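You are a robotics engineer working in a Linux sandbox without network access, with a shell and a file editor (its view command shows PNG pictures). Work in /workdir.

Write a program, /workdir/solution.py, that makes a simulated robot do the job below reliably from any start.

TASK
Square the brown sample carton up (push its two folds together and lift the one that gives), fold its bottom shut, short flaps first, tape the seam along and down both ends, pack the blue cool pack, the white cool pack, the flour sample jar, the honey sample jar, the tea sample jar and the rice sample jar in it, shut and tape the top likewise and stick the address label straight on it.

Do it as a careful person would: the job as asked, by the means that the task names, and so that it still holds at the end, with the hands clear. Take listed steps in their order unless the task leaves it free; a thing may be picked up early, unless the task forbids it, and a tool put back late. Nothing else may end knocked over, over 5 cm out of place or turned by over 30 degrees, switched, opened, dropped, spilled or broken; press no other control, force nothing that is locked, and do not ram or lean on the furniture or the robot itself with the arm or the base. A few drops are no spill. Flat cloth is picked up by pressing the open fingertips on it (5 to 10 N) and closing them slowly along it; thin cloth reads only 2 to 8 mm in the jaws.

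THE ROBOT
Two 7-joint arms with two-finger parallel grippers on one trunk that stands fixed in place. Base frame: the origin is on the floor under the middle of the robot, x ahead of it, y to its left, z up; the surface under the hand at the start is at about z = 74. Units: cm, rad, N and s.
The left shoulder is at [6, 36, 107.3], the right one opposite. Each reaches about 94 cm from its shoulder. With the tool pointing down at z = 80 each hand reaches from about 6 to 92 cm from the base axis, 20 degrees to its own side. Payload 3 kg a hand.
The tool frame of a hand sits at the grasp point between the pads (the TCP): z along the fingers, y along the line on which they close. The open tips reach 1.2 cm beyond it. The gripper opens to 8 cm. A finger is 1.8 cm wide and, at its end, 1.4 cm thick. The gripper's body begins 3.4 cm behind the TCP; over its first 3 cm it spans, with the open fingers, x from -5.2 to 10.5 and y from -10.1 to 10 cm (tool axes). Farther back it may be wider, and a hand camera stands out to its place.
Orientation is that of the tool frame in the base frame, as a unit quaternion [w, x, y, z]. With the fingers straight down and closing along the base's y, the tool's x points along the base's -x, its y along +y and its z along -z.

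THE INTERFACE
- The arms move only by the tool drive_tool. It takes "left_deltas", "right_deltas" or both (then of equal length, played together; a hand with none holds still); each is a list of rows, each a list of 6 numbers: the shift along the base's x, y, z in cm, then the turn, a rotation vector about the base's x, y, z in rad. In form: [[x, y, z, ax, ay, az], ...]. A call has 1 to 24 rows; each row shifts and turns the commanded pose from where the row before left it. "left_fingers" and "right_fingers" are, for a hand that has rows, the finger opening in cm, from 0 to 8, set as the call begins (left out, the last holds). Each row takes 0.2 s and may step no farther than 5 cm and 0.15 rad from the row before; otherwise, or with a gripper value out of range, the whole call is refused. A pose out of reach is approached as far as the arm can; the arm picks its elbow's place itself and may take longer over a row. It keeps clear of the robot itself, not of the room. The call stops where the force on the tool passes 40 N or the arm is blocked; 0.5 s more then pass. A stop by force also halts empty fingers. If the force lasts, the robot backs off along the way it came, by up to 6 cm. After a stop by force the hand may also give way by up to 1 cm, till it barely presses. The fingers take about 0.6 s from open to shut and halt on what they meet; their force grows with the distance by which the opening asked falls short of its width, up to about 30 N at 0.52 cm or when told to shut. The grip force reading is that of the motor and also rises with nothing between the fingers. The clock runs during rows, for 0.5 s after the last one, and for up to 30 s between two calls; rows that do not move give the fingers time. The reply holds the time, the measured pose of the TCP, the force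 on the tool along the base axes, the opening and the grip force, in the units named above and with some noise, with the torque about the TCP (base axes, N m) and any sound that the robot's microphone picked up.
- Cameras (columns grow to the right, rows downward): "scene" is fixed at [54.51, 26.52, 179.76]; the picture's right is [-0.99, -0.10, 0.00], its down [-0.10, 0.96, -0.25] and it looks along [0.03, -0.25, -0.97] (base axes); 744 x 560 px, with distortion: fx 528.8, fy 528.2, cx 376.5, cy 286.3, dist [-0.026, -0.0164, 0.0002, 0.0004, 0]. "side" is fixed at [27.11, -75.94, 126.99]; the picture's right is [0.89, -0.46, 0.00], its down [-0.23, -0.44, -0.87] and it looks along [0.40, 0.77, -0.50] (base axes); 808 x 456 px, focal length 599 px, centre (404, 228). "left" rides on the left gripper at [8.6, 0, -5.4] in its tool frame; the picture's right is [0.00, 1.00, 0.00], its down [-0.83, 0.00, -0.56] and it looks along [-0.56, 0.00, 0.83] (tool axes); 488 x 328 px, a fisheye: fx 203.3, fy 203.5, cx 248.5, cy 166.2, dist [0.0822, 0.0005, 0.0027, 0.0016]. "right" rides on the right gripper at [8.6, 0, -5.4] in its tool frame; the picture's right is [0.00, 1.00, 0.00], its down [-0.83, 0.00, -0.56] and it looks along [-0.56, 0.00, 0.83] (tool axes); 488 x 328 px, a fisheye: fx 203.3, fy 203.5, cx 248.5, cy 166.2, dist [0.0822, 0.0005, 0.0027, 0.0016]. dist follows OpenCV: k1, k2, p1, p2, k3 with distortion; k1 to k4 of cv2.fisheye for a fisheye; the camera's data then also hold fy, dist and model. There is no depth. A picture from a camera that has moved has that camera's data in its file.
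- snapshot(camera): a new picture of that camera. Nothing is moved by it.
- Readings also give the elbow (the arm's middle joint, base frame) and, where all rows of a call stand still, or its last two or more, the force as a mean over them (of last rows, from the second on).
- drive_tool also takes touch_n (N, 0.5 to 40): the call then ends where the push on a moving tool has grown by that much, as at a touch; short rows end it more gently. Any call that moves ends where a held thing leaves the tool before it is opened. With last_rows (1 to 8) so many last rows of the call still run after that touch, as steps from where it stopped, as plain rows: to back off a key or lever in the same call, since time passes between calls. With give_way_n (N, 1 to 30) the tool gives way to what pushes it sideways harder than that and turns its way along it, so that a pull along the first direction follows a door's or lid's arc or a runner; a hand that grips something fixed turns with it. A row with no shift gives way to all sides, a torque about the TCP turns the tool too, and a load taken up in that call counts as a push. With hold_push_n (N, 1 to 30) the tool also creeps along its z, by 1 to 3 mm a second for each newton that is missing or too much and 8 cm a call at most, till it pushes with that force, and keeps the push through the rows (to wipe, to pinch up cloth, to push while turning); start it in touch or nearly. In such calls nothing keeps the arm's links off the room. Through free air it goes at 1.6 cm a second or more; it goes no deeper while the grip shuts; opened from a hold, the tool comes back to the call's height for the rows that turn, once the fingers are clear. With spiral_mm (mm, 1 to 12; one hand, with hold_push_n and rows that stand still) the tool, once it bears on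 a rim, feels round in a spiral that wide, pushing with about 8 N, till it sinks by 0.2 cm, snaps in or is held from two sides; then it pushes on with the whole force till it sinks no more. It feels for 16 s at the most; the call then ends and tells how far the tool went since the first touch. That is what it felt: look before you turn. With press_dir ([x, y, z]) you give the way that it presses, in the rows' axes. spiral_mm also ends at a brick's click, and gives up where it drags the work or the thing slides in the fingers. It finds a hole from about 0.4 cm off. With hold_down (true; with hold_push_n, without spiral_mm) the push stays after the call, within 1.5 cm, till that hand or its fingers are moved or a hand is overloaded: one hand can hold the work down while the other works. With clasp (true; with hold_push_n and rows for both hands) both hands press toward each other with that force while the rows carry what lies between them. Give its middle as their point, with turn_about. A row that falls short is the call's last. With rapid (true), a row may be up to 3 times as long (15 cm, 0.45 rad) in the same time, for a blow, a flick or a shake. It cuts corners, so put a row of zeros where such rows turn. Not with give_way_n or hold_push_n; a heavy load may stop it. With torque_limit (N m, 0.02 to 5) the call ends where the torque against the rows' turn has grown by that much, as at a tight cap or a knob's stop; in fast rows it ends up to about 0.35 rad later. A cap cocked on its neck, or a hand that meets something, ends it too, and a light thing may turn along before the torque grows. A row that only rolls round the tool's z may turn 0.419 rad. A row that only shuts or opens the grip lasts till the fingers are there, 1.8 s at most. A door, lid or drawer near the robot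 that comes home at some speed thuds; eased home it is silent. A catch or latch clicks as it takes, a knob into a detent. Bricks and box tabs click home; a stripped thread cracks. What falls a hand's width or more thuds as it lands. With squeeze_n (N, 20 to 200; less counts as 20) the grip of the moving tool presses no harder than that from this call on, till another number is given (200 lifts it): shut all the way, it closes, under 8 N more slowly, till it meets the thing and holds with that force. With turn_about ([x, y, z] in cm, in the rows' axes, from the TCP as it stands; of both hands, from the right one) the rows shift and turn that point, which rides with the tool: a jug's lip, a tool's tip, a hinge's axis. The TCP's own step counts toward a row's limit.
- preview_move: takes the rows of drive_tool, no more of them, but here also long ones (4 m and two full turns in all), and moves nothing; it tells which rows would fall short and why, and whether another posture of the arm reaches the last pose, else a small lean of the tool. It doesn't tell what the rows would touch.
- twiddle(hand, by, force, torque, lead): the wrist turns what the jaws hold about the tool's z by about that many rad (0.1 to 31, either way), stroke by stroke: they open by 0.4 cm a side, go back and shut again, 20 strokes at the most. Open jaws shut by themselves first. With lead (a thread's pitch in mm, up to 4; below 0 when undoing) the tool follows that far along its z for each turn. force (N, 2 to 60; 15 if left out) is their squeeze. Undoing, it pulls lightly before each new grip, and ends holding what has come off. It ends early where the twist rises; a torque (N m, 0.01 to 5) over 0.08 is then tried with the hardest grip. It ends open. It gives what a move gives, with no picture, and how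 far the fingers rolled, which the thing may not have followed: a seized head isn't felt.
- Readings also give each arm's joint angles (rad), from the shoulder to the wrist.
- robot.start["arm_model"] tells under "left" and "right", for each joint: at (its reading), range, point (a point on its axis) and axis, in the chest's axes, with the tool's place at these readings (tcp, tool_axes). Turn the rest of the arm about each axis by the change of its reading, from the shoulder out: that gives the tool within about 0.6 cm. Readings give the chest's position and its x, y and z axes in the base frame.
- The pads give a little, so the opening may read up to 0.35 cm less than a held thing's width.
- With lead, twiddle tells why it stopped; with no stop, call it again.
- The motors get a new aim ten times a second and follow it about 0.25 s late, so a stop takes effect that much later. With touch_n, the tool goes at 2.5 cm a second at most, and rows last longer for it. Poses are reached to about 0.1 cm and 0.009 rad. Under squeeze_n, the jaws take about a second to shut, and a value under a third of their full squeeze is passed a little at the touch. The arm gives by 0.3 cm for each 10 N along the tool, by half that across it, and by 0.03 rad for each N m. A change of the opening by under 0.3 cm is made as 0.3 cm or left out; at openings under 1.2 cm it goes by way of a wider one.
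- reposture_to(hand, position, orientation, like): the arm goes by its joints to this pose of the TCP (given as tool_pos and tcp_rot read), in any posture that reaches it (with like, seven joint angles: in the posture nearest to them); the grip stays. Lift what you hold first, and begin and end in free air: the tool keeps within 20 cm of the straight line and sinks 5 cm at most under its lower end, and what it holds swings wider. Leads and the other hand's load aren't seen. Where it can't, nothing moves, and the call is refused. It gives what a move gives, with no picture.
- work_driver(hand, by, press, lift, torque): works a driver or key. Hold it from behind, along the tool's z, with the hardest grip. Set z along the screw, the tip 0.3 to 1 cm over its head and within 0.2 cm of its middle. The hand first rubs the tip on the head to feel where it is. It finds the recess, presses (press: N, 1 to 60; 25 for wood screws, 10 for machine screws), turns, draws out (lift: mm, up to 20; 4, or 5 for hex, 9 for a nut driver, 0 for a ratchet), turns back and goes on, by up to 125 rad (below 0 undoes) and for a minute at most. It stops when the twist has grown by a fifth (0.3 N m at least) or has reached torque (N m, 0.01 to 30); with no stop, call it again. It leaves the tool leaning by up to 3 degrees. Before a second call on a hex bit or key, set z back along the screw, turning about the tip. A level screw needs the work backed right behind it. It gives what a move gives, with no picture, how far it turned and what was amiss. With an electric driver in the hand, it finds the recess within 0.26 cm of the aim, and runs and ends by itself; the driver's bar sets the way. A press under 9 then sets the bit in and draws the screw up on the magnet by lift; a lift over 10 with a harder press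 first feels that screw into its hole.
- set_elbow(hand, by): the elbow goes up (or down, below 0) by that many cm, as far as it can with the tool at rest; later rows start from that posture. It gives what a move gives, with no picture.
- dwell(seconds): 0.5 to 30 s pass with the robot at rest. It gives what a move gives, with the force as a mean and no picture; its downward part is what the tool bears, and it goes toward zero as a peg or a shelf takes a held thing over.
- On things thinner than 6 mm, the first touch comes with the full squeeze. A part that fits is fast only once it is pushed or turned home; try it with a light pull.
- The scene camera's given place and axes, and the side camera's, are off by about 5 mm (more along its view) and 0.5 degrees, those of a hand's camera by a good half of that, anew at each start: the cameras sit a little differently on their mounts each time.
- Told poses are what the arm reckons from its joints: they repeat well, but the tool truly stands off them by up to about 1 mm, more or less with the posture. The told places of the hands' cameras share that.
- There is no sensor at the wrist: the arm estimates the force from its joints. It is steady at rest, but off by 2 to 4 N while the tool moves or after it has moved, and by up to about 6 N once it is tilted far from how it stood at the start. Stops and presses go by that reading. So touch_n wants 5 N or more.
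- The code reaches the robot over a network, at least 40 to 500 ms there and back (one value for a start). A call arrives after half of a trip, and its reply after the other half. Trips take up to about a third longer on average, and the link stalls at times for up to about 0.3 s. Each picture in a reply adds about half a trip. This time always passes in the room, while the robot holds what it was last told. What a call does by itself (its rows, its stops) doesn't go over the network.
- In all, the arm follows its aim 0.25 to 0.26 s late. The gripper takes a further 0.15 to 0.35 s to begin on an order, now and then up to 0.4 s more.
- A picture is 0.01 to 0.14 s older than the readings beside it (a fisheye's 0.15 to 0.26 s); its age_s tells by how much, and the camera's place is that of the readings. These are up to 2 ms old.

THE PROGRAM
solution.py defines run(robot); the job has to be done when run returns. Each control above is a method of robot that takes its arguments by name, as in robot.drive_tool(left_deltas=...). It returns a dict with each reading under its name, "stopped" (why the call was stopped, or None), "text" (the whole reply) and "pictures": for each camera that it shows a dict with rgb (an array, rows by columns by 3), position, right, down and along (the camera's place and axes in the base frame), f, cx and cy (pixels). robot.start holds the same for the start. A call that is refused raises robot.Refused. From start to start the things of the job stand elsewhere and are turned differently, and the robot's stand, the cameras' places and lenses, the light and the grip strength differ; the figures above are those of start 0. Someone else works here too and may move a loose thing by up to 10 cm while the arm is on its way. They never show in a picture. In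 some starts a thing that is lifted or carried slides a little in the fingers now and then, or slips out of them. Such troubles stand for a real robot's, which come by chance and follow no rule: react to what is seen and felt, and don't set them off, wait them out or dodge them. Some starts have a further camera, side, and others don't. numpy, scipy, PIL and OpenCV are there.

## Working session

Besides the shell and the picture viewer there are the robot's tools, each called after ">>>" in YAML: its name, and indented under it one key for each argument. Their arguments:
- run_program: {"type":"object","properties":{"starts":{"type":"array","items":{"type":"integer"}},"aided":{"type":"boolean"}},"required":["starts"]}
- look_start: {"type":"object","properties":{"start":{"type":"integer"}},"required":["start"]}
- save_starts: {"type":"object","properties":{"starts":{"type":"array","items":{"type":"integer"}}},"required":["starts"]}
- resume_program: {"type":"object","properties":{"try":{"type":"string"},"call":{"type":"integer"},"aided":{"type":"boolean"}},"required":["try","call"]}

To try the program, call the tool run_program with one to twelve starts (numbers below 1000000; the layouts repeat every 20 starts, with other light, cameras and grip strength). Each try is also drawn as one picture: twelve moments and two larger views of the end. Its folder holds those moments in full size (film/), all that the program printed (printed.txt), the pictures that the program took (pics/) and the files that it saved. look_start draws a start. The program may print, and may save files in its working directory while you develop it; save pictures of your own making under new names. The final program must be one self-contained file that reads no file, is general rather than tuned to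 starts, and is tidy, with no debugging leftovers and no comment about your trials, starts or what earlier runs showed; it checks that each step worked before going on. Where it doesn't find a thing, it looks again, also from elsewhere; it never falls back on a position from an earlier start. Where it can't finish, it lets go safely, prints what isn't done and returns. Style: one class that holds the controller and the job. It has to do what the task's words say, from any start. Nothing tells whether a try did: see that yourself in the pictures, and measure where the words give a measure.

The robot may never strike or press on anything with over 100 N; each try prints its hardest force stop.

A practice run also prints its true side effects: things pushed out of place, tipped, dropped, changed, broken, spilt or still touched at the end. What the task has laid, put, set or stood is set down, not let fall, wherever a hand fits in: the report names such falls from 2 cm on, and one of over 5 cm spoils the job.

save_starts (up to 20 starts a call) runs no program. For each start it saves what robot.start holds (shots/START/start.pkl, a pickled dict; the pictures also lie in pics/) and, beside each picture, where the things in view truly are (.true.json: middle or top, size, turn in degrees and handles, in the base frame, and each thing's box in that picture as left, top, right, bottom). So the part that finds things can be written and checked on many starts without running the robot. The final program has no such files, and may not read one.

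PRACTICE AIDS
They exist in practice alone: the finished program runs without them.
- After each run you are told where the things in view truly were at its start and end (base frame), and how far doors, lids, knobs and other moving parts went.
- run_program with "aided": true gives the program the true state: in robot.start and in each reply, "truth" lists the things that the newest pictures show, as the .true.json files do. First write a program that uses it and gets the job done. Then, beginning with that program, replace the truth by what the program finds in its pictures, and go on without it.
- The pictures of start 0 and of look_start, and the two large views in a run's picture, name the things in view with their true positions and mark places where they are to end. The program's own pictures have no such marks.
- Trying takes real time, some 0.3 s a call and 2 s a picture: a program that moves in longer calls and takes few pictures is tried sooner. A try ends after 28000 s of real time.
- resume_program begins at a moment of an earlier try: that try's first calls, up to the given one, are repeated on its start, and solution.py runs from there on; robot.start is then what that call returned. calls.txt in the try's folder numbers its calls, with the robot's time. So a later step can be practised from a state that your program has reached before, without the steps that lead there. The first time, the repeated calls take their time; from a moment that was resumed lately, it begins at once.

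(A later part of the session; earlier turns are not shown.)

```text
truly, at the start (base frame, cm): brown sample carton middle [59.0, -7.8, 74.2], turned -66.0 degrees; blue cool pack middle [56.3, 13.4, 75.2], turned 92.0 degrees; brown sample carton inside top [54.9, -9.6, 82.8], turned -66.0 degrees; white cool pack middle [76.9, 39.1, 75.2], turned 73.0 degrees; flour sample jar middle [61.5, 34.0, 76.0], turned -92.0 degrees; honey sample jar middle [52.6, 30.7, 76.0], turned -69.0 degrees; tea sample jar middle [53.1, 42.2, 76.0], turned 6.0 degrees; rice sample jar middle [61.4, 26.5, 76.0], turned -107.0 degrees; address label middle [73.7, 20.3, 81.5], turned -68.0 degrees; brown sample carton left bottom flap middle [49.4, -8.3, 74.9], turned to 0.0 degrees (shut 90.0, open 0.0); brown sample carton front bottom flap middle [50.5, -11.7, 74.2], turned to 0.0 degrees (shut 90.0, open 0.0); brown sample carton left wall middle [57.6, -4.6, 74.9], turned to 2.0 degrees (shut 90.0, open 0.0); label feeder middle [76.1, 21.3, 77.7], turned -68.0 degrees; brown sample carton left top flap middle [65.7, -0.8, 74.9], turned to 0.0 degrees (shut 90.0, open 0.0); brown sample carton front top flap middle [67.5, -3.9, 74.2], turned to 0.0 degrees (shut 90.0, open 0.0); brown sample carton back bottom flap middle [57.5, -27.1, 75.2], turned to 0.0 degrees (shut 90.0, open 0.0)
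truly, at the end (base frame, cm): brown sample carton middle [54.7, -11.9, 79.2], turned 20.0 degrees; address label middle [57.0, -15.7, 84.5], turned -70.0 degrees; brown sample carton left top flap middle [50.4, -22.8, 83.9], turned to 89.8 degrees (shut 90.0, open 0.0); brown sample carton back top flap middle [59.3, -24.1, 84.3], turned to 89.8 degrees (shut 90.0, open 0.0); brown sample carton back wall middle [60.8, -28.2, 79.2], turned to 90.3 degrees (shut 90.0, open 0.0); brown sample carton left wall middle [46.3, -24.3, 79.2], turned to 89.7 degrees (shut 90.0, open 0.0); brown sample carton front top flap middle [56.2, -16.0, 84.3], turned to 90.1 degrees (shut 90.0, open 0.0); label feeder middle [76.1, 21.3, 77.7], turned -68.0 degrees; brown sample carton right top flap middle [65.1, -17.3, 83.9], turned to 89.8 degrees (shut 90.0, open 0.0); red tape gun middle [74.6, -44.3, 76.9], turned 14.0 degrees
truly, parts that move: brown sample carton left bottom flap turns from 90 (shut) to 0 (open) degrees: 0 at the start, 0 to 144.9 on the way, 89.7 at the end; brown sample carton front bottom flap turns from 90 (shut) to 0 (open) degrees: 0 at the start, 0 to 90.3 on the way, 90 at the end; brown sample carton left wall turns from 90 (shut) to 0 (open) degrees: 2 at the start, 2 to 135 on the way, 89.7 at the end; brown sample carton left top flap turns from 90 (shut) to 0 (open) degrees: 0 at the start, -1.5 to 116.9 on the way, 89.8 at the end; brown sample carton front top flap turns from 90 (shut) to 0 (open) degrees: 0 at the start, -0.3 to 90.3 on the way, 90.1 at the end; brown sample carton back bottom flap turns from 90 (shut) to 0 (open) degrees: 0 at the start, -0.3 to 90.3 on the way, 90 at the end; brown sample carton right bottom flap turns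 from 90 (shut) to 0 (open) degrees: -0 at the start, -0 to 146 on the way, 89.7 at the end; brown sample carton back wall turns from 90 (shut) to 0 (open) degrees: 178 at the start, 45 to 178 on the way, 90.3 at the end

start 156: the program ran to its end; ended at 1553 s after 726 calls; force stops 0; side effects: none; picture: runs/075_start156/film.png
truly, at the start (base frame, cm): brown sample carton middle [50.7, -3.0, 74.2], turned -90.0 degrees; blue cool pack middle [44.0, 32.0, 75.2], turned -87.0 degrees; brown sample carton inside top [46.2, -3.0, 82.8], turned -90.0 degrees; white cool pack middle [68.6, 33.2, 75.2], turned 117.0 degrees; flour sample jar middle [38.9, 22.6, 76.0], turned -129.0 degrees; honey sample jar middle [50.1, 41.0, 76.0], turned -67.0 degrees; tea sample jar middle [53.5, 30.8, 76.0], turned 73.0 degrees; rice sample jar middle [58.3, 21.3, 76.0], turned 30.0 degrees; address label middle [67.0, 21.5, 81.5], turned -90.0 degrees; brown sample carton left top flap middle [59.7, 0.5, 74.9], turned to 0.0 degrees (shut 90.0, open 0.0); brown sample carton front top flap middle [60.1, -3.0, 74.2], turned to 0.0 degrees (shut 90.0, open 0.0); brown sample carton back top flap middle [60.1, -20.0, 75.2], turned to 0.0 degrees (shut 90.0, open 0.0); brown sample carton left wall middle [50.7, 0.5, 74.9], turned to 2.0 degrees (shut 90.0, open 0.0); leaflet middle [92.9, -14.0, 87.3], turned -90.0 degrees; brown sample carton right top flap middle [59.7, -23.5, 74.5], turned to -0.0 degrees (shut 90.0, open 0.0); label feeder middle [69.6, 21.5, 77.7], turned -90.0 degrees
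truly, at the end (base frame, cm): brown sample carton middle [54.0, -11.0, 79.2], turned 20.0 degrees; address label middle [56.1, -14.9, 84.5], turned -70.0 degrees; red tape gun middle [55.7, -46.9, 76.9], turned 8.0 degrees; brown sample carton left top flap middle [49.7, -21.8, 83.9], turned to 89.8 degrees (shut 90.0, open 0.0); brown sample carton back top flap middle [58.7, -23.2, 84.3], turned to 89.8 degrees (shut 90.0, open 0.0); brown sample carton back wall middle [60.1, -27.2, 79.2], turned to 90.6 degrees (shut 90.0, open 0.0); brown sample carton left wall middle [45.6, -23.3, 79.2], turned to 89.4 degrees (shut 90.0, open 0.0); label feeder middle [69.6, 21.5, 77.7], turned -90.0 degrees; brown sample carton front top flap middle [55.5, -15.0, 84.3], turned to 90.1 degrees (shut 90.0, open 0.0); brown sample carton right top flap middle [64.5, -16.4, 83.9], turned to 89.8 degrees (shut 90.0, open 0.0)
truly, parts that move: brown sample carton left top flap turns from 90 (shut) to 0 (open) degrees: 0 at the start, -1.5 to 117.4 on the way, 89.8 at the end; brown sample carton front top flap turns from 90 (shut) to 0 (open) degrees: 0 at the start, -0.5 to 90.3 on the way, 90.1 at the end; brown sample carton back top flap turns from 90 (shut) to 0 (open) degrees: 0 at the start, -6.5 to 90.3 on the way, 89.8 at the end; brown sample carton left wall turns from 90 (shut) to 0 (open) degrees: 2 at the start, 2 to 133.7 on the way, 89.4 at the end; brown sample carton right top flap turns from 90 (shut) to 0 (open) degrees: -0 at the start, -1.2 to 116.6 on the way, 89.8 at the end; brown sample carton right wall turns from 90 (shut) to 0 (open) degrees: 2 at the start, 2 to 133.7 on the way, 89.4 at the end; brown sample carton right bottom flap turns from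 90 (shut) to 0 (open) degrees: -0 at the start, -0 to 145.8 on the way, 89.7 at the end; brown sample carton back wall turns from 90 (shut) to 0 (open) degrees: 178 at the start, 46.3 to 178 on the way, 90.6 at the end

start 157: the program ran to its end; ended at 1532 s after 742 calls; force stops 0; side effects: none; picture: runs/075_start157/film.png
truly, at the start (base frame, cm): brown sample carton middle [57.7, -13.2, 74.2], turned -87.0 degrees; blue cool pack middle [49.9, 30.4, 75.2], turned -24.0 degrees; brown sample carton inside top [53.2, -13.5, 82.8], turned -87.0 degrees; white cool pack middle [65.6, 26.9, 75.2], turned 33.0 degrees; flour sample jar middle [51.7, 7.8, 76.0], turned 167.0 degrees; honey sample jar middle [56.2, 19.1, 76.0], turned -14.0 degrees; tea sample jar middle [65.9, 14.2, 76.0], turned 39.0 degrees; rice sample jar middle [60.0, 41.8, 76.0], turned 97.0 degrees; address label middle [76.7, 14.9, 81.5], turned -88.0 degrees; brown sample carton left wall middle [57.5, -9.7, 74.9], turned to 2.0 degrees (shut 90.0, open 0.0); brown sample carton left top flap middle [66.5, -9.1, 74.9], turned to 0.0 degrees (shut 90.0, open 0.0); brown sample carton front top flap middle [67.1, -12.6, 74.2], turned to 0.0 degrees (shut 90.0, open 0.0); brown sample carton back wall middle [58.7, -30.1, 75.2], turned to 178.0 degrees (shut 90.0, open 0.0); brown sample carton back top flap middle [68.1, -29.6, 75.2], turned to 0.0 degrees (shut 90.0, open 0.0); brown sample carton left bottom flap middle [48.5, -10.2, 74.9], turned to 0.0 degrees (shut 90.0, open 0.0); brown sample carton front bottom flap middle [48.3, -13.8, 74.2], turned to 0.0 degrees (shut 90.0, open 0.0)
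truly, at the end (base frame, cm): brown sample carton middle [54.3, -11.1, 79.2], turned 21.0 degrees; address label middle [56.2, -15.1, 84.5], turned -70.0 degrees; brown sample carton left top flap middle [49.9, -22.0, 83.9], turned to 89.8 degrees (shut 90.0, open 0.0); brown sample carton back top flap middle [58.8, -23.3, 84.3], turned to 89.7 degrees (shut 90.0, open 0.0); brown sample carton back wall middle [60.3, -27.4, 79.2], turned to 89.8 degrees (shut 90.0, open 0.0); brown sample carton left wall middle [45.9, -23.5, 79.2], turned to 90.2 degrees (shut 90.0, open 0.0); red tape gun middle [67.1, -51.0, 76.9], turned 16.0 degrees; brown sample carton front top flap middle [55.8, -15.1, 84.3], turned to 90.1 degrees (shut 90.0, open 0.0); brown sample carton right top flap middle [64.6, -16.4, 83.9], turned to 89.8 degrees (shut 90.0, open 0.0)
truly, parts that move: brown sample carton left wall turns from 90 (shut) to 0 (open) degrees: 2 at the start, 2 to 134.8 on the way, 90.2 at the end; brown sample carton left top flap turns from 90 (shut) to 0 (open) degrees: 0 at the start, -1.5 to 116.3 on the way, 89.8 at the end; brown sample carton front top flap turns from 90 (shut) to 0 (open) degrees: 0 at the start, -1.1 to 90.3 on the way, 90.1 at the end; brown sample carton back wall turns from 90 (shut) to 0 (open) degrees: 178 at the start, 45.2 to 178 on the way, 89.8 at the end; brown sample carton back top flap turns from 90 (shut) to 0 (open) degrees: 0 at the start, -6.9 to 90.3 on the way, 89.7 at the end; brown sample carton left bottom flap turns from 90 (shut) to 0 (open) degrees: 0 at the start, 0 to 146.1 on the way, 89.7 at the end; brown sample carton front bottom flap turns from 90 (shut) to 0 (open) degrees: 0 at the start, 0 to 90.3 on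 the way, 90 at the end; brown sample carton right bottom flap turns from 90 (shut) to 0 (open) degrees: -0 at the start, -0 to 146.6 on the way, 89.7 at the end

start 158: the program ran to its end; ended at 1531 s after 735 calls; force stops 0; side effects: none; picture: runs/075_start158/film.png
truly, at the start (base frame, cm): brown sample carton middle [54.0, 1.5, 74.2], turned -90.0 degrees; blue cool pack middle [55.8, 45.3, 75.2], turned 100.0 degrees; brown sample carton inside top [49.5, 1.5, 82.8], turned -90.0 degrees; white cool pack middle [66.5, 38.8, 75.2], turned -70.0 degrees; flour sample jar middle [40.4, 43.5, 76.0], turned 132.0 degrees; honey sample jar middle [41.1, 29.5, 76.0], turned -164.0 degrees; tea sample jar middle [51.6, 30.5, 76.0], turned 155.0 degrees; rice sample jar middle [40.8, 17.5, 76.0], turned -67.0 degrees; address label middle [67.0, 26.5, 81.5], turned -90.0 degrees; brown sample carton left top flap middle [63.0, 5.0, 74.9], turned to 0.0 degrees (shut 90.0, open 0.0); brown sample carton front top flap middle [63.4, 1.5, 74.2], turned to 0.0 degrees (shut 90.0, open 0.0); brown sample carton left wall middle [54.0, 5.0, 74.9], turned to 2.0 degrees (shut 90.0, open 0.0); brown sample carton back top flap middle [63.4, -15.5, 75.2], turned to 0.0 degrees (shut 90.0, open 0.0); brown sample carton back wall middle [54.0, -15.5, 75.2], turned to 178.0 degrees (shut 90.0, open 0.0); brown sample carton left bottom flap middle [45.0, 5.0, 74.9], turned to 0.0 degrees (shut 90.0, open 0.0); brown sample carton front bottom flap middle [44.6, 1.5, 74.2], turned to 0.0 degrees (shut 90.0, open 0.0)
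truly, at the end (base frame, cm): brown sample carton middle [54.0, -11.2, 79.2], turned 20.0 degrees; address label middle [55.7, -15.1, 84.5], turned -70.0 degrees; red tape gun middle [56.1, -42.5, 76.9], turned 8.0 degrees; brown sample carton left top flap middle [49.8, -21.8, 83.9], turned to 89.8 degrees (shut 90.0, open 0.0); brown sample carton back top flap middle [59.0, -23.2, 84.3], turned to 89.7 degrees (shut 90.0, open 0.0); label feeder middle [69.6, 26.5, 77.7], turned -90.0 degrees; brown sample carton back wall middle [60.5, -27.3, 79.2], turned to 92.2 degrees (shut 90.0, open 0.0); brown sample carton left wall middle [45.8, -23.4, 79.2], turned to 87.8 degrees (shut 90.0, open 0.0); brown sample carton front top flap middle [55.4, -15.3, 84.3], turned to 90.1 degrees (shut 90.0, open 0.0); brown sample carton right top flap middle [64.7, -16.7, 83.9], turned to 89.8 degrees (shut 90.0, open 0.0); brown sample carton back bottom flap middle [59.0, -23.2, 74.2], turned to 90.0 degrees (shut 90.0, open 0.0)
truly, parts that move: brown sample carton left top flap turns from 90 (shut) to 0 (open) degrees: 0 at the start, -1.5 to 117 on the way, 89.8 at the end; brown sample carton front top flap turns from 90 (shut) to 0 (open) degrees: 0 at the start, -0.5 to 90.3 on the way, 90.1 at the end; brown sample carton left wall turns from 90 (shut) to 0 (open) degrees: 2 at the start, 2 to 125.9 on the way, 87.8 at the end; brown sample carton back top flap turns from 90 (shut) to 0 (open) degrees: 0 at the start, -5.9 to 90.3 on the way, 89.7 at the end; brown sample carton back wall turns from 90 (shut) to 0 (open) degrees: 178 at the start, 48.2 to 178 on the way, 92.2 at the end; brown sample carton left bottom flap turns from 90 (shut) to 0 (open) degrees: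 0 at the start, 0 to 145.4 on the way, 89.7 at the end; brown sample carton front bottom flap turns from 90 (shut) to 0 (open) degrees: 0 at the start, 0 to 90.3 on the way, 90 at the end; brown sample carton right top flap turns from 90 (shut) to 0 (open) degrees: -0 at the start, -1.5 to 116 on the way, 89.8 at the end

start 159: the program ran to its end; ended at 1416 s after 647 calls; force stops 0; side effects: none; picture: runs/075_start159/film.png
truly, at the start (base frame, cm): brown sample carton middle [49.0, -8.5, 74.2], turned -90.0 degrees; blue cool pack middle [52.8, 35.9, 75.2], turned -93.0 degrees; brown sample carton inside top [44.5, -8.5, 82.8], turned -90.0 degrees; white cool pack middle [49.7, 12.4, 75.2], turned 172.0 degrees; flour sample jar middle [67.0, 6.4, 76.0], turned 86.0 degrees; honey sample jar middle [36.9, 12.4, 76.0], turned 59.0 degrees; tea sample jar middle [59.8, 26.7, 76.0], turned 168.0 degrees; rice sample jar middle [40.3, 35.6, 76.0], turned -32.0 degrees; address label middle [62.0, 16.5, 81.5], turned -90.0 degrees; brown sample carton left wall middle [49.0, -5.0, 74.9], turned to 2.0 degrees (shut 90.0, open 0.0); brown sample carton left bottom flap middle [40.0, -5.0, 74.9], turned to 0.0 degrees (shut 90.0, open 0.0); brown sample carton left top flap middle [58.0, -5.0, 74.9], turned to 0.0 degrees (shut 90.0, open 0.0); brown sample carton front bottom flap middle [39.6, -8.5, 74.2], turned to 0.0 degrees (shut 90.0, open 0.0); brown sample carton front top flap middle [58.4, -8.5, 74.2], turned to 0.0 degrees (shut 90.0, open 0.0); brown sample carton back wall middle [49.0, -25.5, 75.2], turned to 178.0 degrees (shut 90.0, open 0.0); brown sample carton back bottom flap middle [39.6, -25.5, 75.2],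 turned to 0.0 degrees (shut 90.0, open 0.0)
truly, at the end (base frame, cm): brown sample carton middle [54.4, -11.0, 79.2], turned 20.0 degrees; address label middle [55.7, -15.1, 84.5], turned -70.0 degrees; red tape gun middle [51.0, -52.6, 76.9], turned 8.0 degrees; brown sample carton left top flap middle [50.0, -21.8, 83.9], turned to 89.8 degrees (shut 90.0, open 0.0); brown sample carton back top flap middle [58.9, -23.2, 84.3], turned to 89.7 degrees (shut 90.0, open 0.0); label feeder middle [64.6, 16.5, 77.7], turned -90.0 degrees; brown sample carton back wall middle [60.4, -27.3, 79.2], turned to 90.4 degrees (shut 90.0, open 0.0); brown sample carton left wall middle [45.9, -23.3, 79.2], turned to 89.6 degrees (shut 90.0, open 0.0); brown sample carton front top flap middle [55.9, -15.1, 84.3], turned to 90.1 degrees (shut 90.0, open 0.0); brown sample carton right top flap middle [64.8, -16.5, 83.9], turned to 89.8 degrees (shut 90.0, open 0.0)
truly, parts that move: brown sample carton left wall turns from 90 (shut) to 0 (open) degrees: 2 at the start, 2 to 129.4 on the way, 89.6 at the end; brown sample carton left bottom flap turns from 90 (shut) to 0 (open) degrees: 0 at the start, 0 to 145.3 on the way, 89.7 at the end; brown sample carton left top flap turns from 90 (shut) to 0 (open) degrees: 0 at the start, -1.5 to 118.1 on the way, 89.8 at the end; brown sample carton front bottom flap turns from 90 (shut) to 0 (open) degrees: 0 at the start, 0 to 90.3 on the way, 90 at the end; brown sample carton front top flap turns from 90 (shut) to 0 (open) degrees: 0 at the start, -0.5 to 90.3 on the way, 90.1 at the end; brown sample carton back wall turns from 90 (shut) to 0 (open) degrees: 178 at the start, 46.7 to 178 on the way, 90.4 at the end; brown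 sample carton back bottom flap turns from 90 (shut) to 0 (open) degrees: 0 at the start, -0.1 to 90.3 on the way, 90 at the end; brown sample carton right wall turns from 90 (shut) to 0 (open) degrees: 2 at the start, 2 to 133.3 on the way, 89.6 at the end

start 166: the program ran to its end; ended at 1473 s after 752 calls; force stops 1, the hardest at 40 N; side effects: none; picture: runs/075_start166/film.png
truly, at the start (base frame, cm): brown sample carton middle [43.0, -12.3, 74.2], turned -84.0 degrees; blue cool pack middle [53.6, 31.8, 75.2], turned -148.0 degrees; brown sample carton inside top [38.6, -12.7, 82.8], turned -84.0 degrees; white cool pack middle [35.4, 30.0, 75.2], turned -103.0 degrees; flour sample jar middle [29.1, 2.9, 76.0], turned 32.0 degrees; honey sample jar middle [44.6, 6.3, 76.0], turned -131.0 degrees; tea sample jar middle [28.9, 12.4, 76.0], turned 73.0 degrees; rice sample jar middle [32.7, 22.1, 76.0], turned 178.0 degrees; address label middle [56.3, 14.7, 81.5], turned -92.0 degrees; leaflet middle [77.1, -18.9, 87.3], turned -98.0 degrees; brown sample carton front top flap middle [52.4, -11.3, 74.2], turned to 0.0 degrees (shut 90.0, open 0.0); brown sample carton left top flap middle [51.6, -7.8, 74.9], turned to 0.0 degrees (shut 90.0, open 0.0); brown sample carton back top flap middle [54.1, -28.2, 75.2], turned to 0.0 degrees (shut 90.0, open 0.0); label feeder middle [58.9, 14.6, 77.7], turned -92.0 degrees; brown sample carton right top flap middle [54.1, -31.7, 74.5], turned to -0.0 degrees (shut 90.0, open 0.0); brown sample carton left wall middle [42.7, -8.8, 74.9], turned to 2.0 degrees (shut 90.0, open 0.0)
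truly, at the end (base frame, cm): brown sample carton middle [46.0, -2.3, 79.2], turned 20.0 degrees; address label middle [47.0, -6.3, 84.5], turned -69.0 degrees; red tape gun middle [48.1, -53.2, 76.9], turned -4.0 degrees; label feeder middle [58.9, 14.6, 77.7], turned -92.0 degrees; brown sample carton back top flap middle [50.5, -14.5, 84.3], turned to 89.8 degrees (shut 90.0, open 0.0); brown sample carton back wall middle [52.0, -18.6, 79.2], turned to 89.9 degrees (shut 90.0, open 0.0); brown sample carton front top flap middle [47.5, -6.3, 84.3], turned to 90.1 degrees (shut 90.0, open 0.0); brown sample carton left top flap middle [41.6, -13.1, 83.9], turned to 89.9 degrees (shut 90.0, open 0.0); brown sample carton right top flap middle [56.4, -7.7, 83.9], turned to 89.9 degrees (shut 90.0, open 0.0)
truly, parts that move: brown sample carton front top flap turns from 90 (shut) to 0 (open) degrees: 0 at the start, -0.4 to 90.3 on the way, 90.1 at the end; brown sample carton left top flap turns from 90 (shut) to 0 (open) degrees: 0 at the start, -1.5 to 117.4 on the way, 89.9 at the end; brown sample carton back top flap turns from 90 (shut) to 0 (open) degrees: 0 at the start, -6.9 to 90.3 on the way, 89.8 at the end; brown sample carton right top flap turns from 90 (shut) to 0 (open) degrees: -0 at the start, -1.5 to 117.6 on the way, 89.9 at the end; brown sample carton left wall turns from 90 (shut) to 0 (open) degrees: 2 at the start, 2 to 135 on the way, 90.1 at the end; brown sample carton right wall turns from 90 (shut) to 0 (open) degrees: 2 at the start, 2 to 135 on the way, 90.1 at the end; brown sample carton back wall turns from 90 (shut) to 0 (open) degrees: 178 at the start, 45 to 178 on the way, 89.9 at the end; brown sample carton right bottom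 flap turns from 90 (shut) to 0 (open) degrees: -0 at the start, -0 to 147.2 on the way, 89.7 at the end
```

```bash
cd /workdir/dev; ./sm 12 'stopped|leant|thud|TROUBLE|Error|Mishap|elb-' 14
```

```text
## 075_start140 last rub maxoff 0.4
## 075_start141 last rub maxoff 0.4
## 075_start150 last rub maxoff 0.3
   tape    note gauge [0.01 1.65 0.05] -0.23847969433502647
   tape    note gauge [0.01 1.84 0.01] -0.21520588923851136
   tape2    note gauge [0.02 1.88 0.34] -0.16099478745736429
   tape2    note gauge [0.02 1.81 0.08] -0.20865699023136175
   tape2    note gauge [0.03 2.42 0.49] -0.18223699198018872
## 075_start152 last rub maxoff 0.3
   [617] 1386s label R[59.8,-13.7,86.0] F[1,1,3] w0.0g30 ft=90 kt=90 lt=90 rt=90 | stopped in row 2 (left hand): the force on the tool passed its limit at 40 N (the readings
   Mishap: stopped in row 2 (left hand): the force on the tool passed its limit at 40 N (the readings are from after the stop)
## 075_start153 last rub maxoff 0.3
   tape2    note gauge [-0.03  3.86 -0.21] -0.054707653767484876
   tape2    note gauge [-0.03  3.84 -0.3 ] -0.14860804339375522
   tape2    note gauge [-0.01  3.48  0.05] -0.18424653059918739
## 075_start154 last rub maxoff 0.5
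   [29] 53s park R[50.8,-66.0,79.6] F[-1,0,0] w2.2g30 G[-3.8,1.7,2.7]t0 | stopped in row 4 (right hand): the force on the tool changed by as much as was asked
   Mishap: the white pack has slipped
   Mishap: the white pack has slipped
## 075_start155 last rub maxoff 0.3
   Mishap: the tape gun has slipped
   tape    note gauge [0.01 4.97 0.03] -0.2573386262419768
   tape    note gauge [0.01 4.6  0.01] -0.3210131168952546
   tape    note gauge [0.02 3.17 0.28] -0.34708780962742125
   [301] 575s blue L[55.1,13.3,77.7] F[-2,2,3] w7.4 | stopped in row 10 (left hand): the force on the tool changed by as much as was asked
   Mishap: the flour jar has slipped
   tape2    note gauge [0.02 6.96 0.11] -0.25961442131984525
   tape2    note gauge [ 0.    6.89 -0.28] -0.28522551017665254
   tape2    note gauge [0.05 6.88 0.99] -0.3042593582281037
## 075_start156 last rub maxoff 0.4
   Mishap: the tape gun has slipped
   Mishap: the blue pack has slipped
   Mishap: the tape gun has slipped
## 075_start157 last rub maxoff 0.5
   Mishap: the tape gun has slipped
   Mishap: the flour jar has slipped
   Mishap: the tea jar has slipped
## 075_start158 last rub maxoff 0.6
   Mishap: the blue pack has slipped
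   Mishap: the white pack has slipped
## 075_start159 last rub maxoff 0.4
   tape    note gauge [-0.04  8.89  0.07] -0.18542985183406602
   tape    note gauge [-0.04  8.56 -0.02] -0.23750433868054066
   tape    note gauge [-0.04  8.27 -0.1 ] -0.15454904263215385
   tape2    note gauge [-0.01  8.9   0.27] -0.16989536298713337
   tape2    note gauge [-0.02  9.    0.06] -0.22374500713972023
   tape2    note gauge [-0.01  8.71  0.44] -0.15923022774480144
## 075_start166 last rub maxoff 0.3
   [343] 669s flour L[29.1,2.8,79.4] F[-1,1,1] w7.4 | stopped in row 10 (left hand): the force on the tool changed by as much as was asked
   Mishap: the tea jar has slipped
   Mishap: the tape gun has slipped
   [656] 1274s label L[51.4,14.8,83.9] F[-2,-2,1] w0.0g30 ft=90 kt=90 rt=90 | stopped in row 1 (left hand): the force on the tool passed its limit at 40 N (the readings are 
   Mishap: stopped in row 1 (left hand): the force on the tool passed its limit at 40 N (the readings are from after the stop)
```

```bash
cd /workdir/dev; cat sm; cat b; wc -l src/*; ls /workdir; ls /workdir/tries | tail -30
```

```text
#!/usr/bin/env python3
"""summary of the last N runs: ./sm N [regex]"""
import sys,glob,re
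ds=sorted(glob.glob('/workdir/runs/*/'))[-int(sys.argv[1]):]; pat=sys.argv[2] if len(sys.argv)>2 else r'stopped|leant|of reach|thud|crack|BAD|TROUBLE|Error|MOVED|Mishap|note (check)|elb|!q[^4]'
for d in ds:
    L=open(d+'log.txt').read().split('\n'); st=[l.split()[1] for l in L if l.startswith('==')]
    off=[max(abs(float(x)) for x in re.findall(r'-?[\d.]+',l.split(']')[0])[:2]) for l in L if 'box off' in l][1:]
    print('##',d.split('/')[-2],'last',st[-1] if st else None,'maxoff',max(off,default=0))
    stage=''; shown=0
    for i,l in enumerate(L):
        if l.startswith('=='): stage=l.split()[1]
        f=[int(x) for m in re.findall(r' F\[([-\d,]+)\]',l) for x in m.split(',')]
        if l.startswith('   MOVED') and (stage in ('top','label') or stage in ('blue','white','flour','honey','tea','rice') and re.search(r'-> \[ *\d+\.\d* +-(1|2|3)\d.*tilt \d$',l)): continue
        if stage=='survey' and 'elb2' in l: continue
        if stage=='flip': l=re.sub(r'!q5:2.[67]','',l)
        if 'note gauge' in l and max(abs(float(x)) for x in re.findall(r'-?[\d.]+(?:e-?\d+)?',l.split(']')[0]))>1.5: print('  ',stage,l[:60])
        if 'MOVED red' in l and stage in ('park','tape2'): continue
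        if re.search(pat,l) or (f and max(map(abs,f))>30):
            l=re.sub(r' (fb|kb|lb|rb)=\d+| lw=\d+| C\[.*?t\d+|; the commanded.*|sample |cool ','',l); l=re.sub(r'(\.\d\d)\d+',r'\1',l)
            shown+=1
            if shown>int(sys.argv[3] if len(sys.argv)>3 else 8): continue
            print('  ',(stage+' ' if l.startswith(' ') else '')+re.sub(' +',' ',l)[:170])
#!/usr/bin/env python3
"""build solution.py: ./b [final] [notruth] [from=RUN:STAGE] [until=STAGE] [check=a,b] [x=extra.py]"""
import re, sys, glob, base64, pickle, py_compile
a = dict((x.split('=', 1) + [1])[:2] for x in sys.argv[1:])
fs = sorted(glob.glob('/workdir/dev/src/*.py')); num = lambda f: int(f.split('/')[-1][:2])
src = ''.join(open(f).read() for f in fs if num(f) < 80)
if 'final' in a: src = re.sub(r'(?m)^ +self\.note\(.*\n', '', src).rstrip() + '\n\n\ndef run(robot):\n    Packer(robot).run()\n'
else:
    cfg = {k: a[k] for k in ('until',) if k in a}; cfg['check'] = a.get('check', '').split(',')
    if 'rows' in a: cfg['rows'] = int(a['rows'])
    if 'budget' in a: cfg['budget'] = int(a['budget'])
    if 'from' in a:
        r, st = a['from'].split(':'); d = glob.glob(f'/workdir/runs/{r}*')[0]; raw = open(f'{d}/state_{st}.pkl', 'rb').read()
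        cfg['state'] = base64.b64encode(raw).decode(); print('resume', d.split('/')[-1], 'call', pickle.loads(raw).get('n', 0))
    src += f'\nCFG = {cfg!r}\n' + open('/workdir/dev/src/80_dev.py').read()
    if 'notruth' not in a: src += open('/workdir/dev/src/82_truth.py').read()
    if 'x' in a: src += open('/workdir/dev/' + a['x']).read()
    src += open('/workdir/dev/src/89_run.py').read()
open('/workdir/solution.py', 'w').write(src); py_compile.compile('/workdir/solution.py', doraise=True)
  112 src/00_head.py
  233 src/10_ctl.py
   68 src/15_cam.py
  253 src/17_fit.py
  530 src/30_work.py
  244 src/40_pack.py
   95 src/50_label.py
   57 src/60_job.py
  109 src/80_dev.py
   16 src/82_truth.py
    2 src/89_run.py
 1719 total
__pycache__
dev
pics
runs
shots
solution.py
start0
vls: cannot access '/workdir/tries': No such file or directory
```

```bash
cd /workdir/dev; cat src/50_label.py src/60_job.py; for r in 152 166; do echo "#### $r"; ./lq 075_start$r label 200 | tail -45; done
```

```text
    # ------------------------------------------------------------------ labelling

    def take_label(self):
        """Lifts the label's free end on a finger, pinches it and peels it off the feeder.

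        The hand's camera is on the side that keeps the elbow off the wall.
        """
        self.retire(*HANDS)
        x, y, _ = self.find('label', 'left', 102)
        seen = [self.places['label'] for spin in (0, 180)
                if self.spot('label', self.chart(self.view('left', x - 3 * cos(spin), y, 102, spin)), near=True)]
        x, y, yaw = np.mean(seen or [self.places['label']], axis=0)
        self.note('spot', 'label', 1, vec(x, y, yaw), None)
        way, side = heading(yaw), 1 if yaw > bearing(vec(x - 6, y - 36)) else -1
        axes = leaning(-way, 52, heading(yaw + 90 * side))
        fingers = axes[:, 2]
        p = vec(x, y, 81.5) - 3.25 * way - 1.2 * fingers
        self.carry('left', p, 180 - 90 * side)
        self.swing('left', p - 5 * fingers + 12 * Z, axes, like=[0, .5, .4 * side, 2.3, -2.3 * side, .7, side])
        self.go('left', (p - 5 * fingers, axes), (p - 3 * fingers, axes), width=4)
        self.go('left', (p, axes), (p + 1.4 * Z, axes), step=.7)
        self.grip('left', 0)
        self.held['left'], self.label_side = ('label', p, axes), side
        self.shift('left', 2 * Z - way, step=.4)
        self.shift('left', 15 * Z - 5 * way, step=1)
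        if self.spot('label', self.chart(self.view('left', x - 12, y, 110, 180 - 90 * side)), near=True):
            del self.held['left']
            raise Trouble('the label is still on the feeder')

    def lay_label(self):
        """Sets the label's far end on the carton, where the right hand presses it on; then the left draws off it."""
        def holding(along, height):
            return self.at(along, 4, self.level + height) - 1.2 * axes[:, 2], axes

        def pressing(height):
            return self.at(4.3, 4, self.level + 1.4 + height), leaning(self.along, 22, self.along)

        if not self.label_side:
            self.take_label()
        elif 'left' not in self.held:
            with suppress(Trouble):
                return self.see_label()
        axes = leaning(-self.along, 45, self.label_side * self.across)
        self.grip('left', 0)
        self.retire(*HANDS)
        self.swing('left', *holding(-.1, 16), like=[-.6, .4, 0, 2, -1.2, .8, -1.4 + 1.57 * self.label_side])
        self.carry('right', pressing(0)[0] + 12 * self.along, self.yaw + 360)
        self.go('left', holding(-.1, 9), step=3)
        self.held.pop('left', None)
        self.go('left', holding(-.6, 7.5), holding(-2.2, 6), holding(-3.1, 4.5), holding(-3.6, 3.2), holding(-3.8, 2.6),
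                step=.4)
        self.go('right', (pressing(8)[0] + 4 * self.along, pressing(8)[1]), pressing(2), (None, None), width=0, step=2)
        rest = self.force('right')
        self.go('right', pressing(.3), (None, None), step=.4)
        self.press('right', -Z, 10, 1.2, rest=rest)
        self.grip('left', 1.5)
        self.go('left', holding(-6.8, 4), step=.3)
        self.go('left', holding(-8, 6), (holding(-8, 6)[0] + 15 * self.across, None), roughly=True)
        self.go('right', pressing(2), step=.5)
        self.retire('right')
        self.see_label()

    def see_label(self):
        """Notes the place and heading of the label on the carton."""
        guesses = [vec(*self.at(along, across, 0)[:2], self.yaw) for along in (-3, 0, 3) for across in (0, 2, 4)]
        fits = []
        for chart in map(self.chart, self.check_carton()):
            like = (1 - np.maximum(self.likeness(chart, 'brown'), self.likeness(chart, 'orange'))) * chart['seen']
            fits.append(self.fit(chart, [(like, block(5.7, 3.8, self.level, self.level))], guesses))
        score, (x, y, yaw) = (np.mean(values, axis=0) for values in zip(*fits))
        self.note('label', round(score, 2), vec((vec(x, y, 0) - self.middle) @ self.along, (vec(x, y, 0) - self.middle) @ self.across, yaw - self.yaw))
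        if score < .35:
            raise Trouble('the label is not seen on the carton')
        self.label = vec(x, y, yaw)

    def rub_label(self):
        """Presses the label on with the fingertips, spot by spot; a stroke would drag the carton along."""
        axes = frame(-Z, -heading(self.label[2]))

        def dab(along, height):
            return placed(vec(along, 0, self.level + 1.2 + height), self.label), axes

        self.go('left', dab(0, 8), dab(0, 1), (None, None), width=1)
        rest = self.force('left')
        self.go('left', dab(0, .1), (None, None), step=.5)
        if not self.press('left', -Z, 12, 1.2, rest=rest):
            raise Trouble('the label is not under the fingers')
        depth = self.aim['left'][0][2] - dab(0, 0)[0][2]
        heights = 1, 1, *np.linspace(.3, depth, 7), depth, depth, .3, 1
        for width in (1, 4.4):
            self.go('left', dab(0, 1), (None, None), width=width)
            self.go('left', *[dab(along, height) for along in (2.2, 4.4, 0, -2.2, -4.4) for height in heights])
        self.see_label()
        if abs(self.label[2] - self.yaw) > 6:
            raise Stuck('the label is askew')

    # ------------------------------------------------------------------ the job

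    def attempt(self, step, *args):
        """Does a step. After a mishap the hands let go, the carton is looked at and the step is begun anew."""
        mishaps = []
        for _ in range(6):
            try:
                if mishaps:
                    self.let_go()
                    if self.shape:
                        self.check_carton()
                return step(*args)
            except Trouble as trouble:
                print('Mishap:', trouble)
                mishaps.append(trouble)
        raise Stuck(mishaps[-1])

    def steps(self):
        """The steps of the job in their order, each with its name."""
        return [
            ('find the things', self.survey),
            ('make room', lambda: self.lay_gun(self.gun_park)),
            ('square the carton up', self.square_up),
            ('stand it on its top', self.stand_up),
            ('check that it stands square', self.check_carton),
            ('fold the bottom shut', self.shut_bottom),
            ('tape the bottom', lambda: self.tape(self.gun_park)),
            ('turn the carton upright', self.turn_upright),
            ('set it ready for packing', self.ready_to_pack),
            *[('pack the ' + spot[0], lambda spot=spot: self.stow(*spot)) for spot in PACKING],
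            ('fold the top shut', self.shut_top),
            ('tape the top', lambda: self.tape(self.gun_home)),
            ('lay the label on', self.lay_label),
            ('press the label on straight', self.rub_label),
        ]

    def give_up(self):
        """Lets go, and puts the tape gun back if there is room for it."""
        with suppress(Stuck):
            self.attempt(self.let_go)
            if self.gun_home is not None and np.linalg.norm((self.places['tape gun'] - self.gun_home)[:2]) > 2:
                if self.room(placed(GUN, self.gun_home), self.obstacles(but='tape gun')) > 1:
                    self.attempt(self.lay_gun, self.gun_home)
                    self.attempt(self.retire, 'right')

    def run(self):
        """Does the steps one by one, and tells what is left if one of them cannot be done."""
        steps = self.steps()
        try:
            while steps:
                self.attempt(steps[0][1])
                del steps[0]
            print('The carton is packed, taped and labelled.')
        except Exception as reason:  # whatever ends the job, the hands have to let go
            self.give_up()
            print(f'Given up, since {reason}. Not done:', '; '.join(name for name, _ in steps))
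#### 152
607 L[48.0,28.0,110.0] F[1,0,-1] w0.0g39 R[48.0,-48.0,110.0] F[-1,1,1] w8.0
   MOVED label [ 48.   28.  103.3] -> [ 58.7 -14.1  96.2] yaw -69.0 tilt 55
608 L[54.8,-15.6,101.4] F[-1,3,-2] w0.0g39 R[48.0,-48.0,110.0] F[0,-1,-1] w8.0
609 L[54.8,-15.5,101.4] F[0,3,-2] w0.0g39 R[71.0,-9.6,106.0] F[0,0,1] w8.0
   MOVED label [ 58.7 -14.1  96.1] -> [ 58.7 -14.1  89.3] yaw -70.0 tilt 54
610 L[54.7,-15.5,94.5] F[-1,3,-1] w0.0g38
   MOVED label [ 58.7 -14.1  89.3] -> [ 56.9 -14.7  85.9] yaw -70.0 tilt 3
611 L[51.2,-16.7,88.1] F[1,2,0] w0.0g39
612 R[59.6,-13.7,88.1] F[3,0,1] w0.0g30
613 R[59.7,-13.7,86.4] F[-1,1,1] w0.0g30
614 R[59.7,-13.7,86.2] F[0,2,1] w0.0g30
615 R[59.7,-13.7,86.0] F[-1,1,6] w0.0g30
616 R[59.7,-13.7,86.0] F[-1,0,8] w0.0g30
   MOVED label [ 56.9 -14.6  85.9] -> [ 56.4 -14.8  84.6] yaw -70.0 tilt 0
617 R[59.8,-13.7,86.0] F[1,1,3] w0.0g30 | stopped in row 2 (left hand): the force on the tool passed its limit at 40 N (the readings are from after the stop)
Mishap: stopped in row 2 (left hand): the force on the tool passed its limit at 40 N (the readings are from after the stop)
618 L[51.3,-16.6,88.1] F[0,2,-2] w0.0g31 R[59.8,-13.7,86.0] F[1,1,3] w0.0g31
619 R[59.8,-13.7,86.1] F[1,0,2] w2.5
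620 R[60.8,-13.3,88.8] F[1,2,2] w2.5
621 L[51.3,-16.6,88.1] F[0,2,-2] w2.5
622 L[49.2,-17.4,90.3] F[0,4,-3] w2.5
623 L[49.2,-17.4,96.6] F[-1,2,-3] w2.5
624 L[49.2,4.6,96.6] F[-1,3,-2] w2.5
625 R[60.8,-13.3,106.1] F[2,0,0] w2.5
626 L[49.2,4.7,106.1] F[-2,4,-3] w2.5
627 L[49.3,4.6,110.0] F[-1,3,-3] w2.5 R[60.8,-13.3,110.0] F[2,-1,-1] w2.5
628 L[49.2,4.6,110.0] F[-1,3,-3] w2.5 R[48.0,-48.0,110.0] F[0,1,0] w2.5
629 L[48.0,28.0,110.0] F[0,1,-1] w2.5 R[48.0,-48.0,110.0] F[-1,0,0] w2.5
630 L[48.0,28.0,110.0] F[0,1,-1] w2.5 R[41.0,-24.7,108.5] F[1,0,1] w2.5
631 R[41.0,-24.8,108.7] F[0,0,0] w8.0
633 L[48.0,28.0,110.0] F[-1,0,-1] w2.5 R[73.0,-13.1,108.6] F[-2,-1,1] w8.0
634 R[73.0,-13.2,108.6] F[0,0,2] w8.0
   note carton 0.6 [0.33 0.09 1.72] true [0.3 0.  1. ]
636 R[73.0,-13.1,109.9] F[1,2,-1] w8.0
637 L[48.0,28.0,110.0] F[0,0,-2] w2.5 R[48.0,-48.0,110.0] F[0,-1,2] w8.0
638 L[48.0,28.0,110.0] F[0,1,-2] w2.5 R[41.0,-24.8,108.5] F[1,0,1] w8.0
639 R[41.0,-24.8,108.7] F[1,-1,0] w8.0
641 L[48.0,28.0,110.0] F[0,1,-2] w2.5 R[73.0,-13.2,108.6] F[-1,0,1] w8.0
642 R[72.9,-13.1,108.6] F[1,0,1] w8.0
   note carton 0.61 [0.28 0.12 1.58] true [0.3 0.  1. ]
644 R[72.9,-13.1,110.0] F[0,1,2] w8.0
645 L[48.0,28.0,110.0] F[0,1,-1] w2.5 R[47.9,-48.0,110.0] F[1,1,1] w8.0
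   note label 0.63 [0.8  4.22 0.91]
   box off [ 0.3 -0.1  1. ] [ 57.   -18.95]
== rub at call 645 qL [ 0.2 -0.4 -0.   2.4 -0.   1.1  0.2] qR [-0.3 -0.4 -0.   2.4 -0.   1.1 -0.3]
#### 166
686 L[58.9,14.6,106.1] F[0,1,-2] w8.0
687 L[51.5,14.8,106.0] F[0,2,0] w8.0 R[48.0,-48.0,110.0] F[0,1,1] w8.0
688 L[47.5,14.9,97.3] F[-3,-1,1] w8.0 R[48.0,-48.0,110.0] F[0,1,2] w8.0
689 L[49.2,14.8,84.1] F[-2,-1,1] w4.0
690 L[51.5,14.8,83.6] F[-2,-1,1] w4.0
691 L[51.6,14.8,83.7] F[-1,-1,5] w0.0g30
692 L[50.5,14.9,85.6] F[-2,-1,0] w0.0g30
693 L[45.6,15.0,100.6] F[-2,-1,1] w0.0g30
694 L[45.5,15.0,106.0] F[-3,0,1] w0.0g30
695 L[43.6,14.6,110.0] F[-1,0,0] w0.0g29 R[48.0,-48.0,110.0] F[-1,-1,2] w8.0
696 L[43.7,14.7,110.0] F[0,0,0] w0.0g29
   note spot label 0 None None
698 L[43.7,14.7,110.0] F[0,0,0] w0.0g30
699 L[48.0,28.0,110.0] F[-1,1,1] w0.0g30 R[48.0,-48.0,110.0] F[0,0,2] w8.0
700 L[46.4,-6.8,101.4] F[-2,-1,0] w0.0g30 R[48.0,-48.0,110.0] F[0,1,3] w8.0
701 L[46.4,-6.8,101.4] F[-2,0,-1] w0.0g30 R[62.7,-0.9,105.9] F[1,-2,3] w8.0
702 L[46.5,-6.7,94.5] F[-3,-1,1] w0.0g30
703 L[43.0,-8.0,88.0] F[-2,-1,0] w0.0g30
704 R[51.4,-5.0,88.1] F[2,-1,2] w0.0g23
705 R[51.4,-5.0,86.4] F[1,0,4] w0.0g24
706 R[51.4,-5.0,86.2] F[1,0,5] w0.0g23
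707 R[51.4,-5.0,86.0] F[2,0,5] w0.0g23
708 R[51.4,-5.0,86.0] F[1,1,6] w0.0g24
709 R[51.4,-5.0,86.0] F[0,0,9] w0.0g23
710 R[51.4,-5.0,86.0] F[-1,-1,12] w0.0g24
   MOVED label [56.2 14.7 81.7] -> [47.3 -6.2 86.1] yaw -69.0 tilt 17
711 L[43.0,-7.9,88.1] F[-2,-2,0] w1.5
   MOVED label [47.3 -6.2 86.1] -> [47.  -6.3 84.6] yaw -69.0 tilt 2
712 L[40.2,-9.0,89.5] F[-3,-1,1] w1.5
713 L[34.0,4.7,91.6] F[-2,-1,0] w1.5
714 R[51.4,-4.9,88.1] F[1,1,2] w0.0g23
715 R[51.4,-5.0,110.1] F[1,1,2] w0.0g24
716 L[34.0,4.7,91.6] F[-2,0,0] w1.5 R[48.0,-48.0,110.0] F[-1,1,2] w0.0g23
717 L[34.0,4.7,110.1] F[-1,-1,1] w1.5
718 L[48.0,28.0,110.0] F[0,1,0] w1.5 R[48.0,-48.0,110.0] F[2,0,1] w0.0g24
719 L[48.0,28.0,110.0] F[0,1,0] w1.5 R[32.7,-16.0,108.6] F[2,1,2] w0.0g23
720 R[32.7,-16.0,108.6] F[2,1,2] w8.0
722 L[48.0,28.0,110.0] F[0,1,0] w1.5 R[64.6,-4.4,108.6] F[-1,0,2] w8.0
723 R[64.7,-4.4,108.7] F[0,0,1] w8.0
   note carton 0.56 [0.3  0.17 0.43] true [ 0.3 -0.2  0. ]
725 R[64.7,-4.4,110.0] F[0,0,2] w8.0
726 L[48.0,28.0,110.0] F[0,1,-1] w1.5 R[48.0,-48.0,110.0] F[0,2,2] w8.0
   note label 0.61 [-0.26  4.17  0.82]
   box off [ 0.2 -0.3  0. ] [ 48.7  -10.21]
== rub at call 726 qL [ 0.2 -0.4  0.   2.4 -0.   1.1  0.2] qR [-0.3 -0.4 -0.   2.4 -0.   1.1 -0.3]
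```

```bash
cd /workdir/runs; for d in 075_*; do echo "## $d"; grep -A3 GABLE $d/log.txt | grep -E 'GABLE|note carton' | cut -c1-170; done
```

```text
## 075_start140
   GABLE C[55.3, -11.9, 87.6]y-160t90 fb=49 kb=50 lb=90 lw=89 rb=88
   GABLE C[55.5, -11.9, 79.2]y20t90 ft=53 kt=50 lt=88 rt=88
## 075_start141
   GABLE C[54.3, -10.9, 87.6]y-160t90 fb=50 kb=51 lb=88 lw=89 rb=90
   GABLE C[54.0, -10.9, 79.2]y20t90 ft=53 kt=50 lt=88 rt=88
## 075_start150
   GABLE C[54.2, -11.0, 87.6]y-160t90 fb=49 kb=51 lb=88 lw=89 rb=88
   GABLE C[54.1, -11.0, 79.2]y20t90 ft=53 kt=49 lt=88 rt=88
## 075_start152
   GABLE C[54.1, -10.9, 87.6]y-160t90 fb=49 kb=51 lb=88 lw=90 rb=89
   GABLE C[54.2, -11.0, 79.2]y20t90 ft=53 kt=50 lt=88 rt=88
## 075_start153
   GABLE C[54.1, -10.8, 87.6]y-160t90 fb=48 kb=51 lb=88 lw=89 rb=89
   GABLE C[54.1, -11.0, 79.2]y21t90 ft=53 kt=50 lt=88 rt=88
## 075_start154
   GABLE C[54.3, -11.2, 87.6]y-160t90 fb=50 kb=51 lb=88 lw=89 rb=90
   GABLE C[54.1, -11.1, 79.2]y20t90 ft=53 kt=49 lt=88 rt=88
## 075_start155
   GABLE C[55.0, -11.8, 87.6]y-160t90 fb=49 kb=50 lb=88 lw=90 rb=89
   GABLE C[54.8, -11.9, 79.2]y21t90 ft=53 kt=50 lt=88 rt=88
## 075_start156
   GABLE C[54.0, -11.0, 87.6]y-160t90 fb=50 kb=50 lb=90 lw=89 rb=89
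   GABLE C[54.1, -11.0, 79.2]y20t90 ft=53 kt=50 lt=88 rt=88
## 075_start157
   GABLE C[54.2, -11.2, 87.6]y-160t90 fb=50 kb=51 lb=89 lw=90 rb=89
   GABLE C[54.3, -11.0, 79.2]y20t90 ft=53 kt=50 lt=88 rt=88
## 075_start158
   GABLE C[54.3, -10.8, 87.6]y-160t90 fb=51 kb=51 lb=89 lw=88 rb=90
   GABLE C[53.9, -11.1, 79.2]y20t90 ft=53 kt=50 lt=89 rt=89
## 075_start159
   GABLE C[54.3, -10.7, 87.6]y-160t90 fb=50 kb=51 lb=88 lw=90 rb=90
   GABLE C[54.4, -11.0, 79.2]y20t90 ft=53 kt=50 lt=88 rt=88
## 075_start166
   GABLE C[45.7, -2.1, 87.6]y-160t90 fb=50 kb=51 lb=90 lw=90 rb=90
   GABLE C[46.0, -2.2, 79.2]y20t90 ft=52 kt=51 lt=87 rt=88
```

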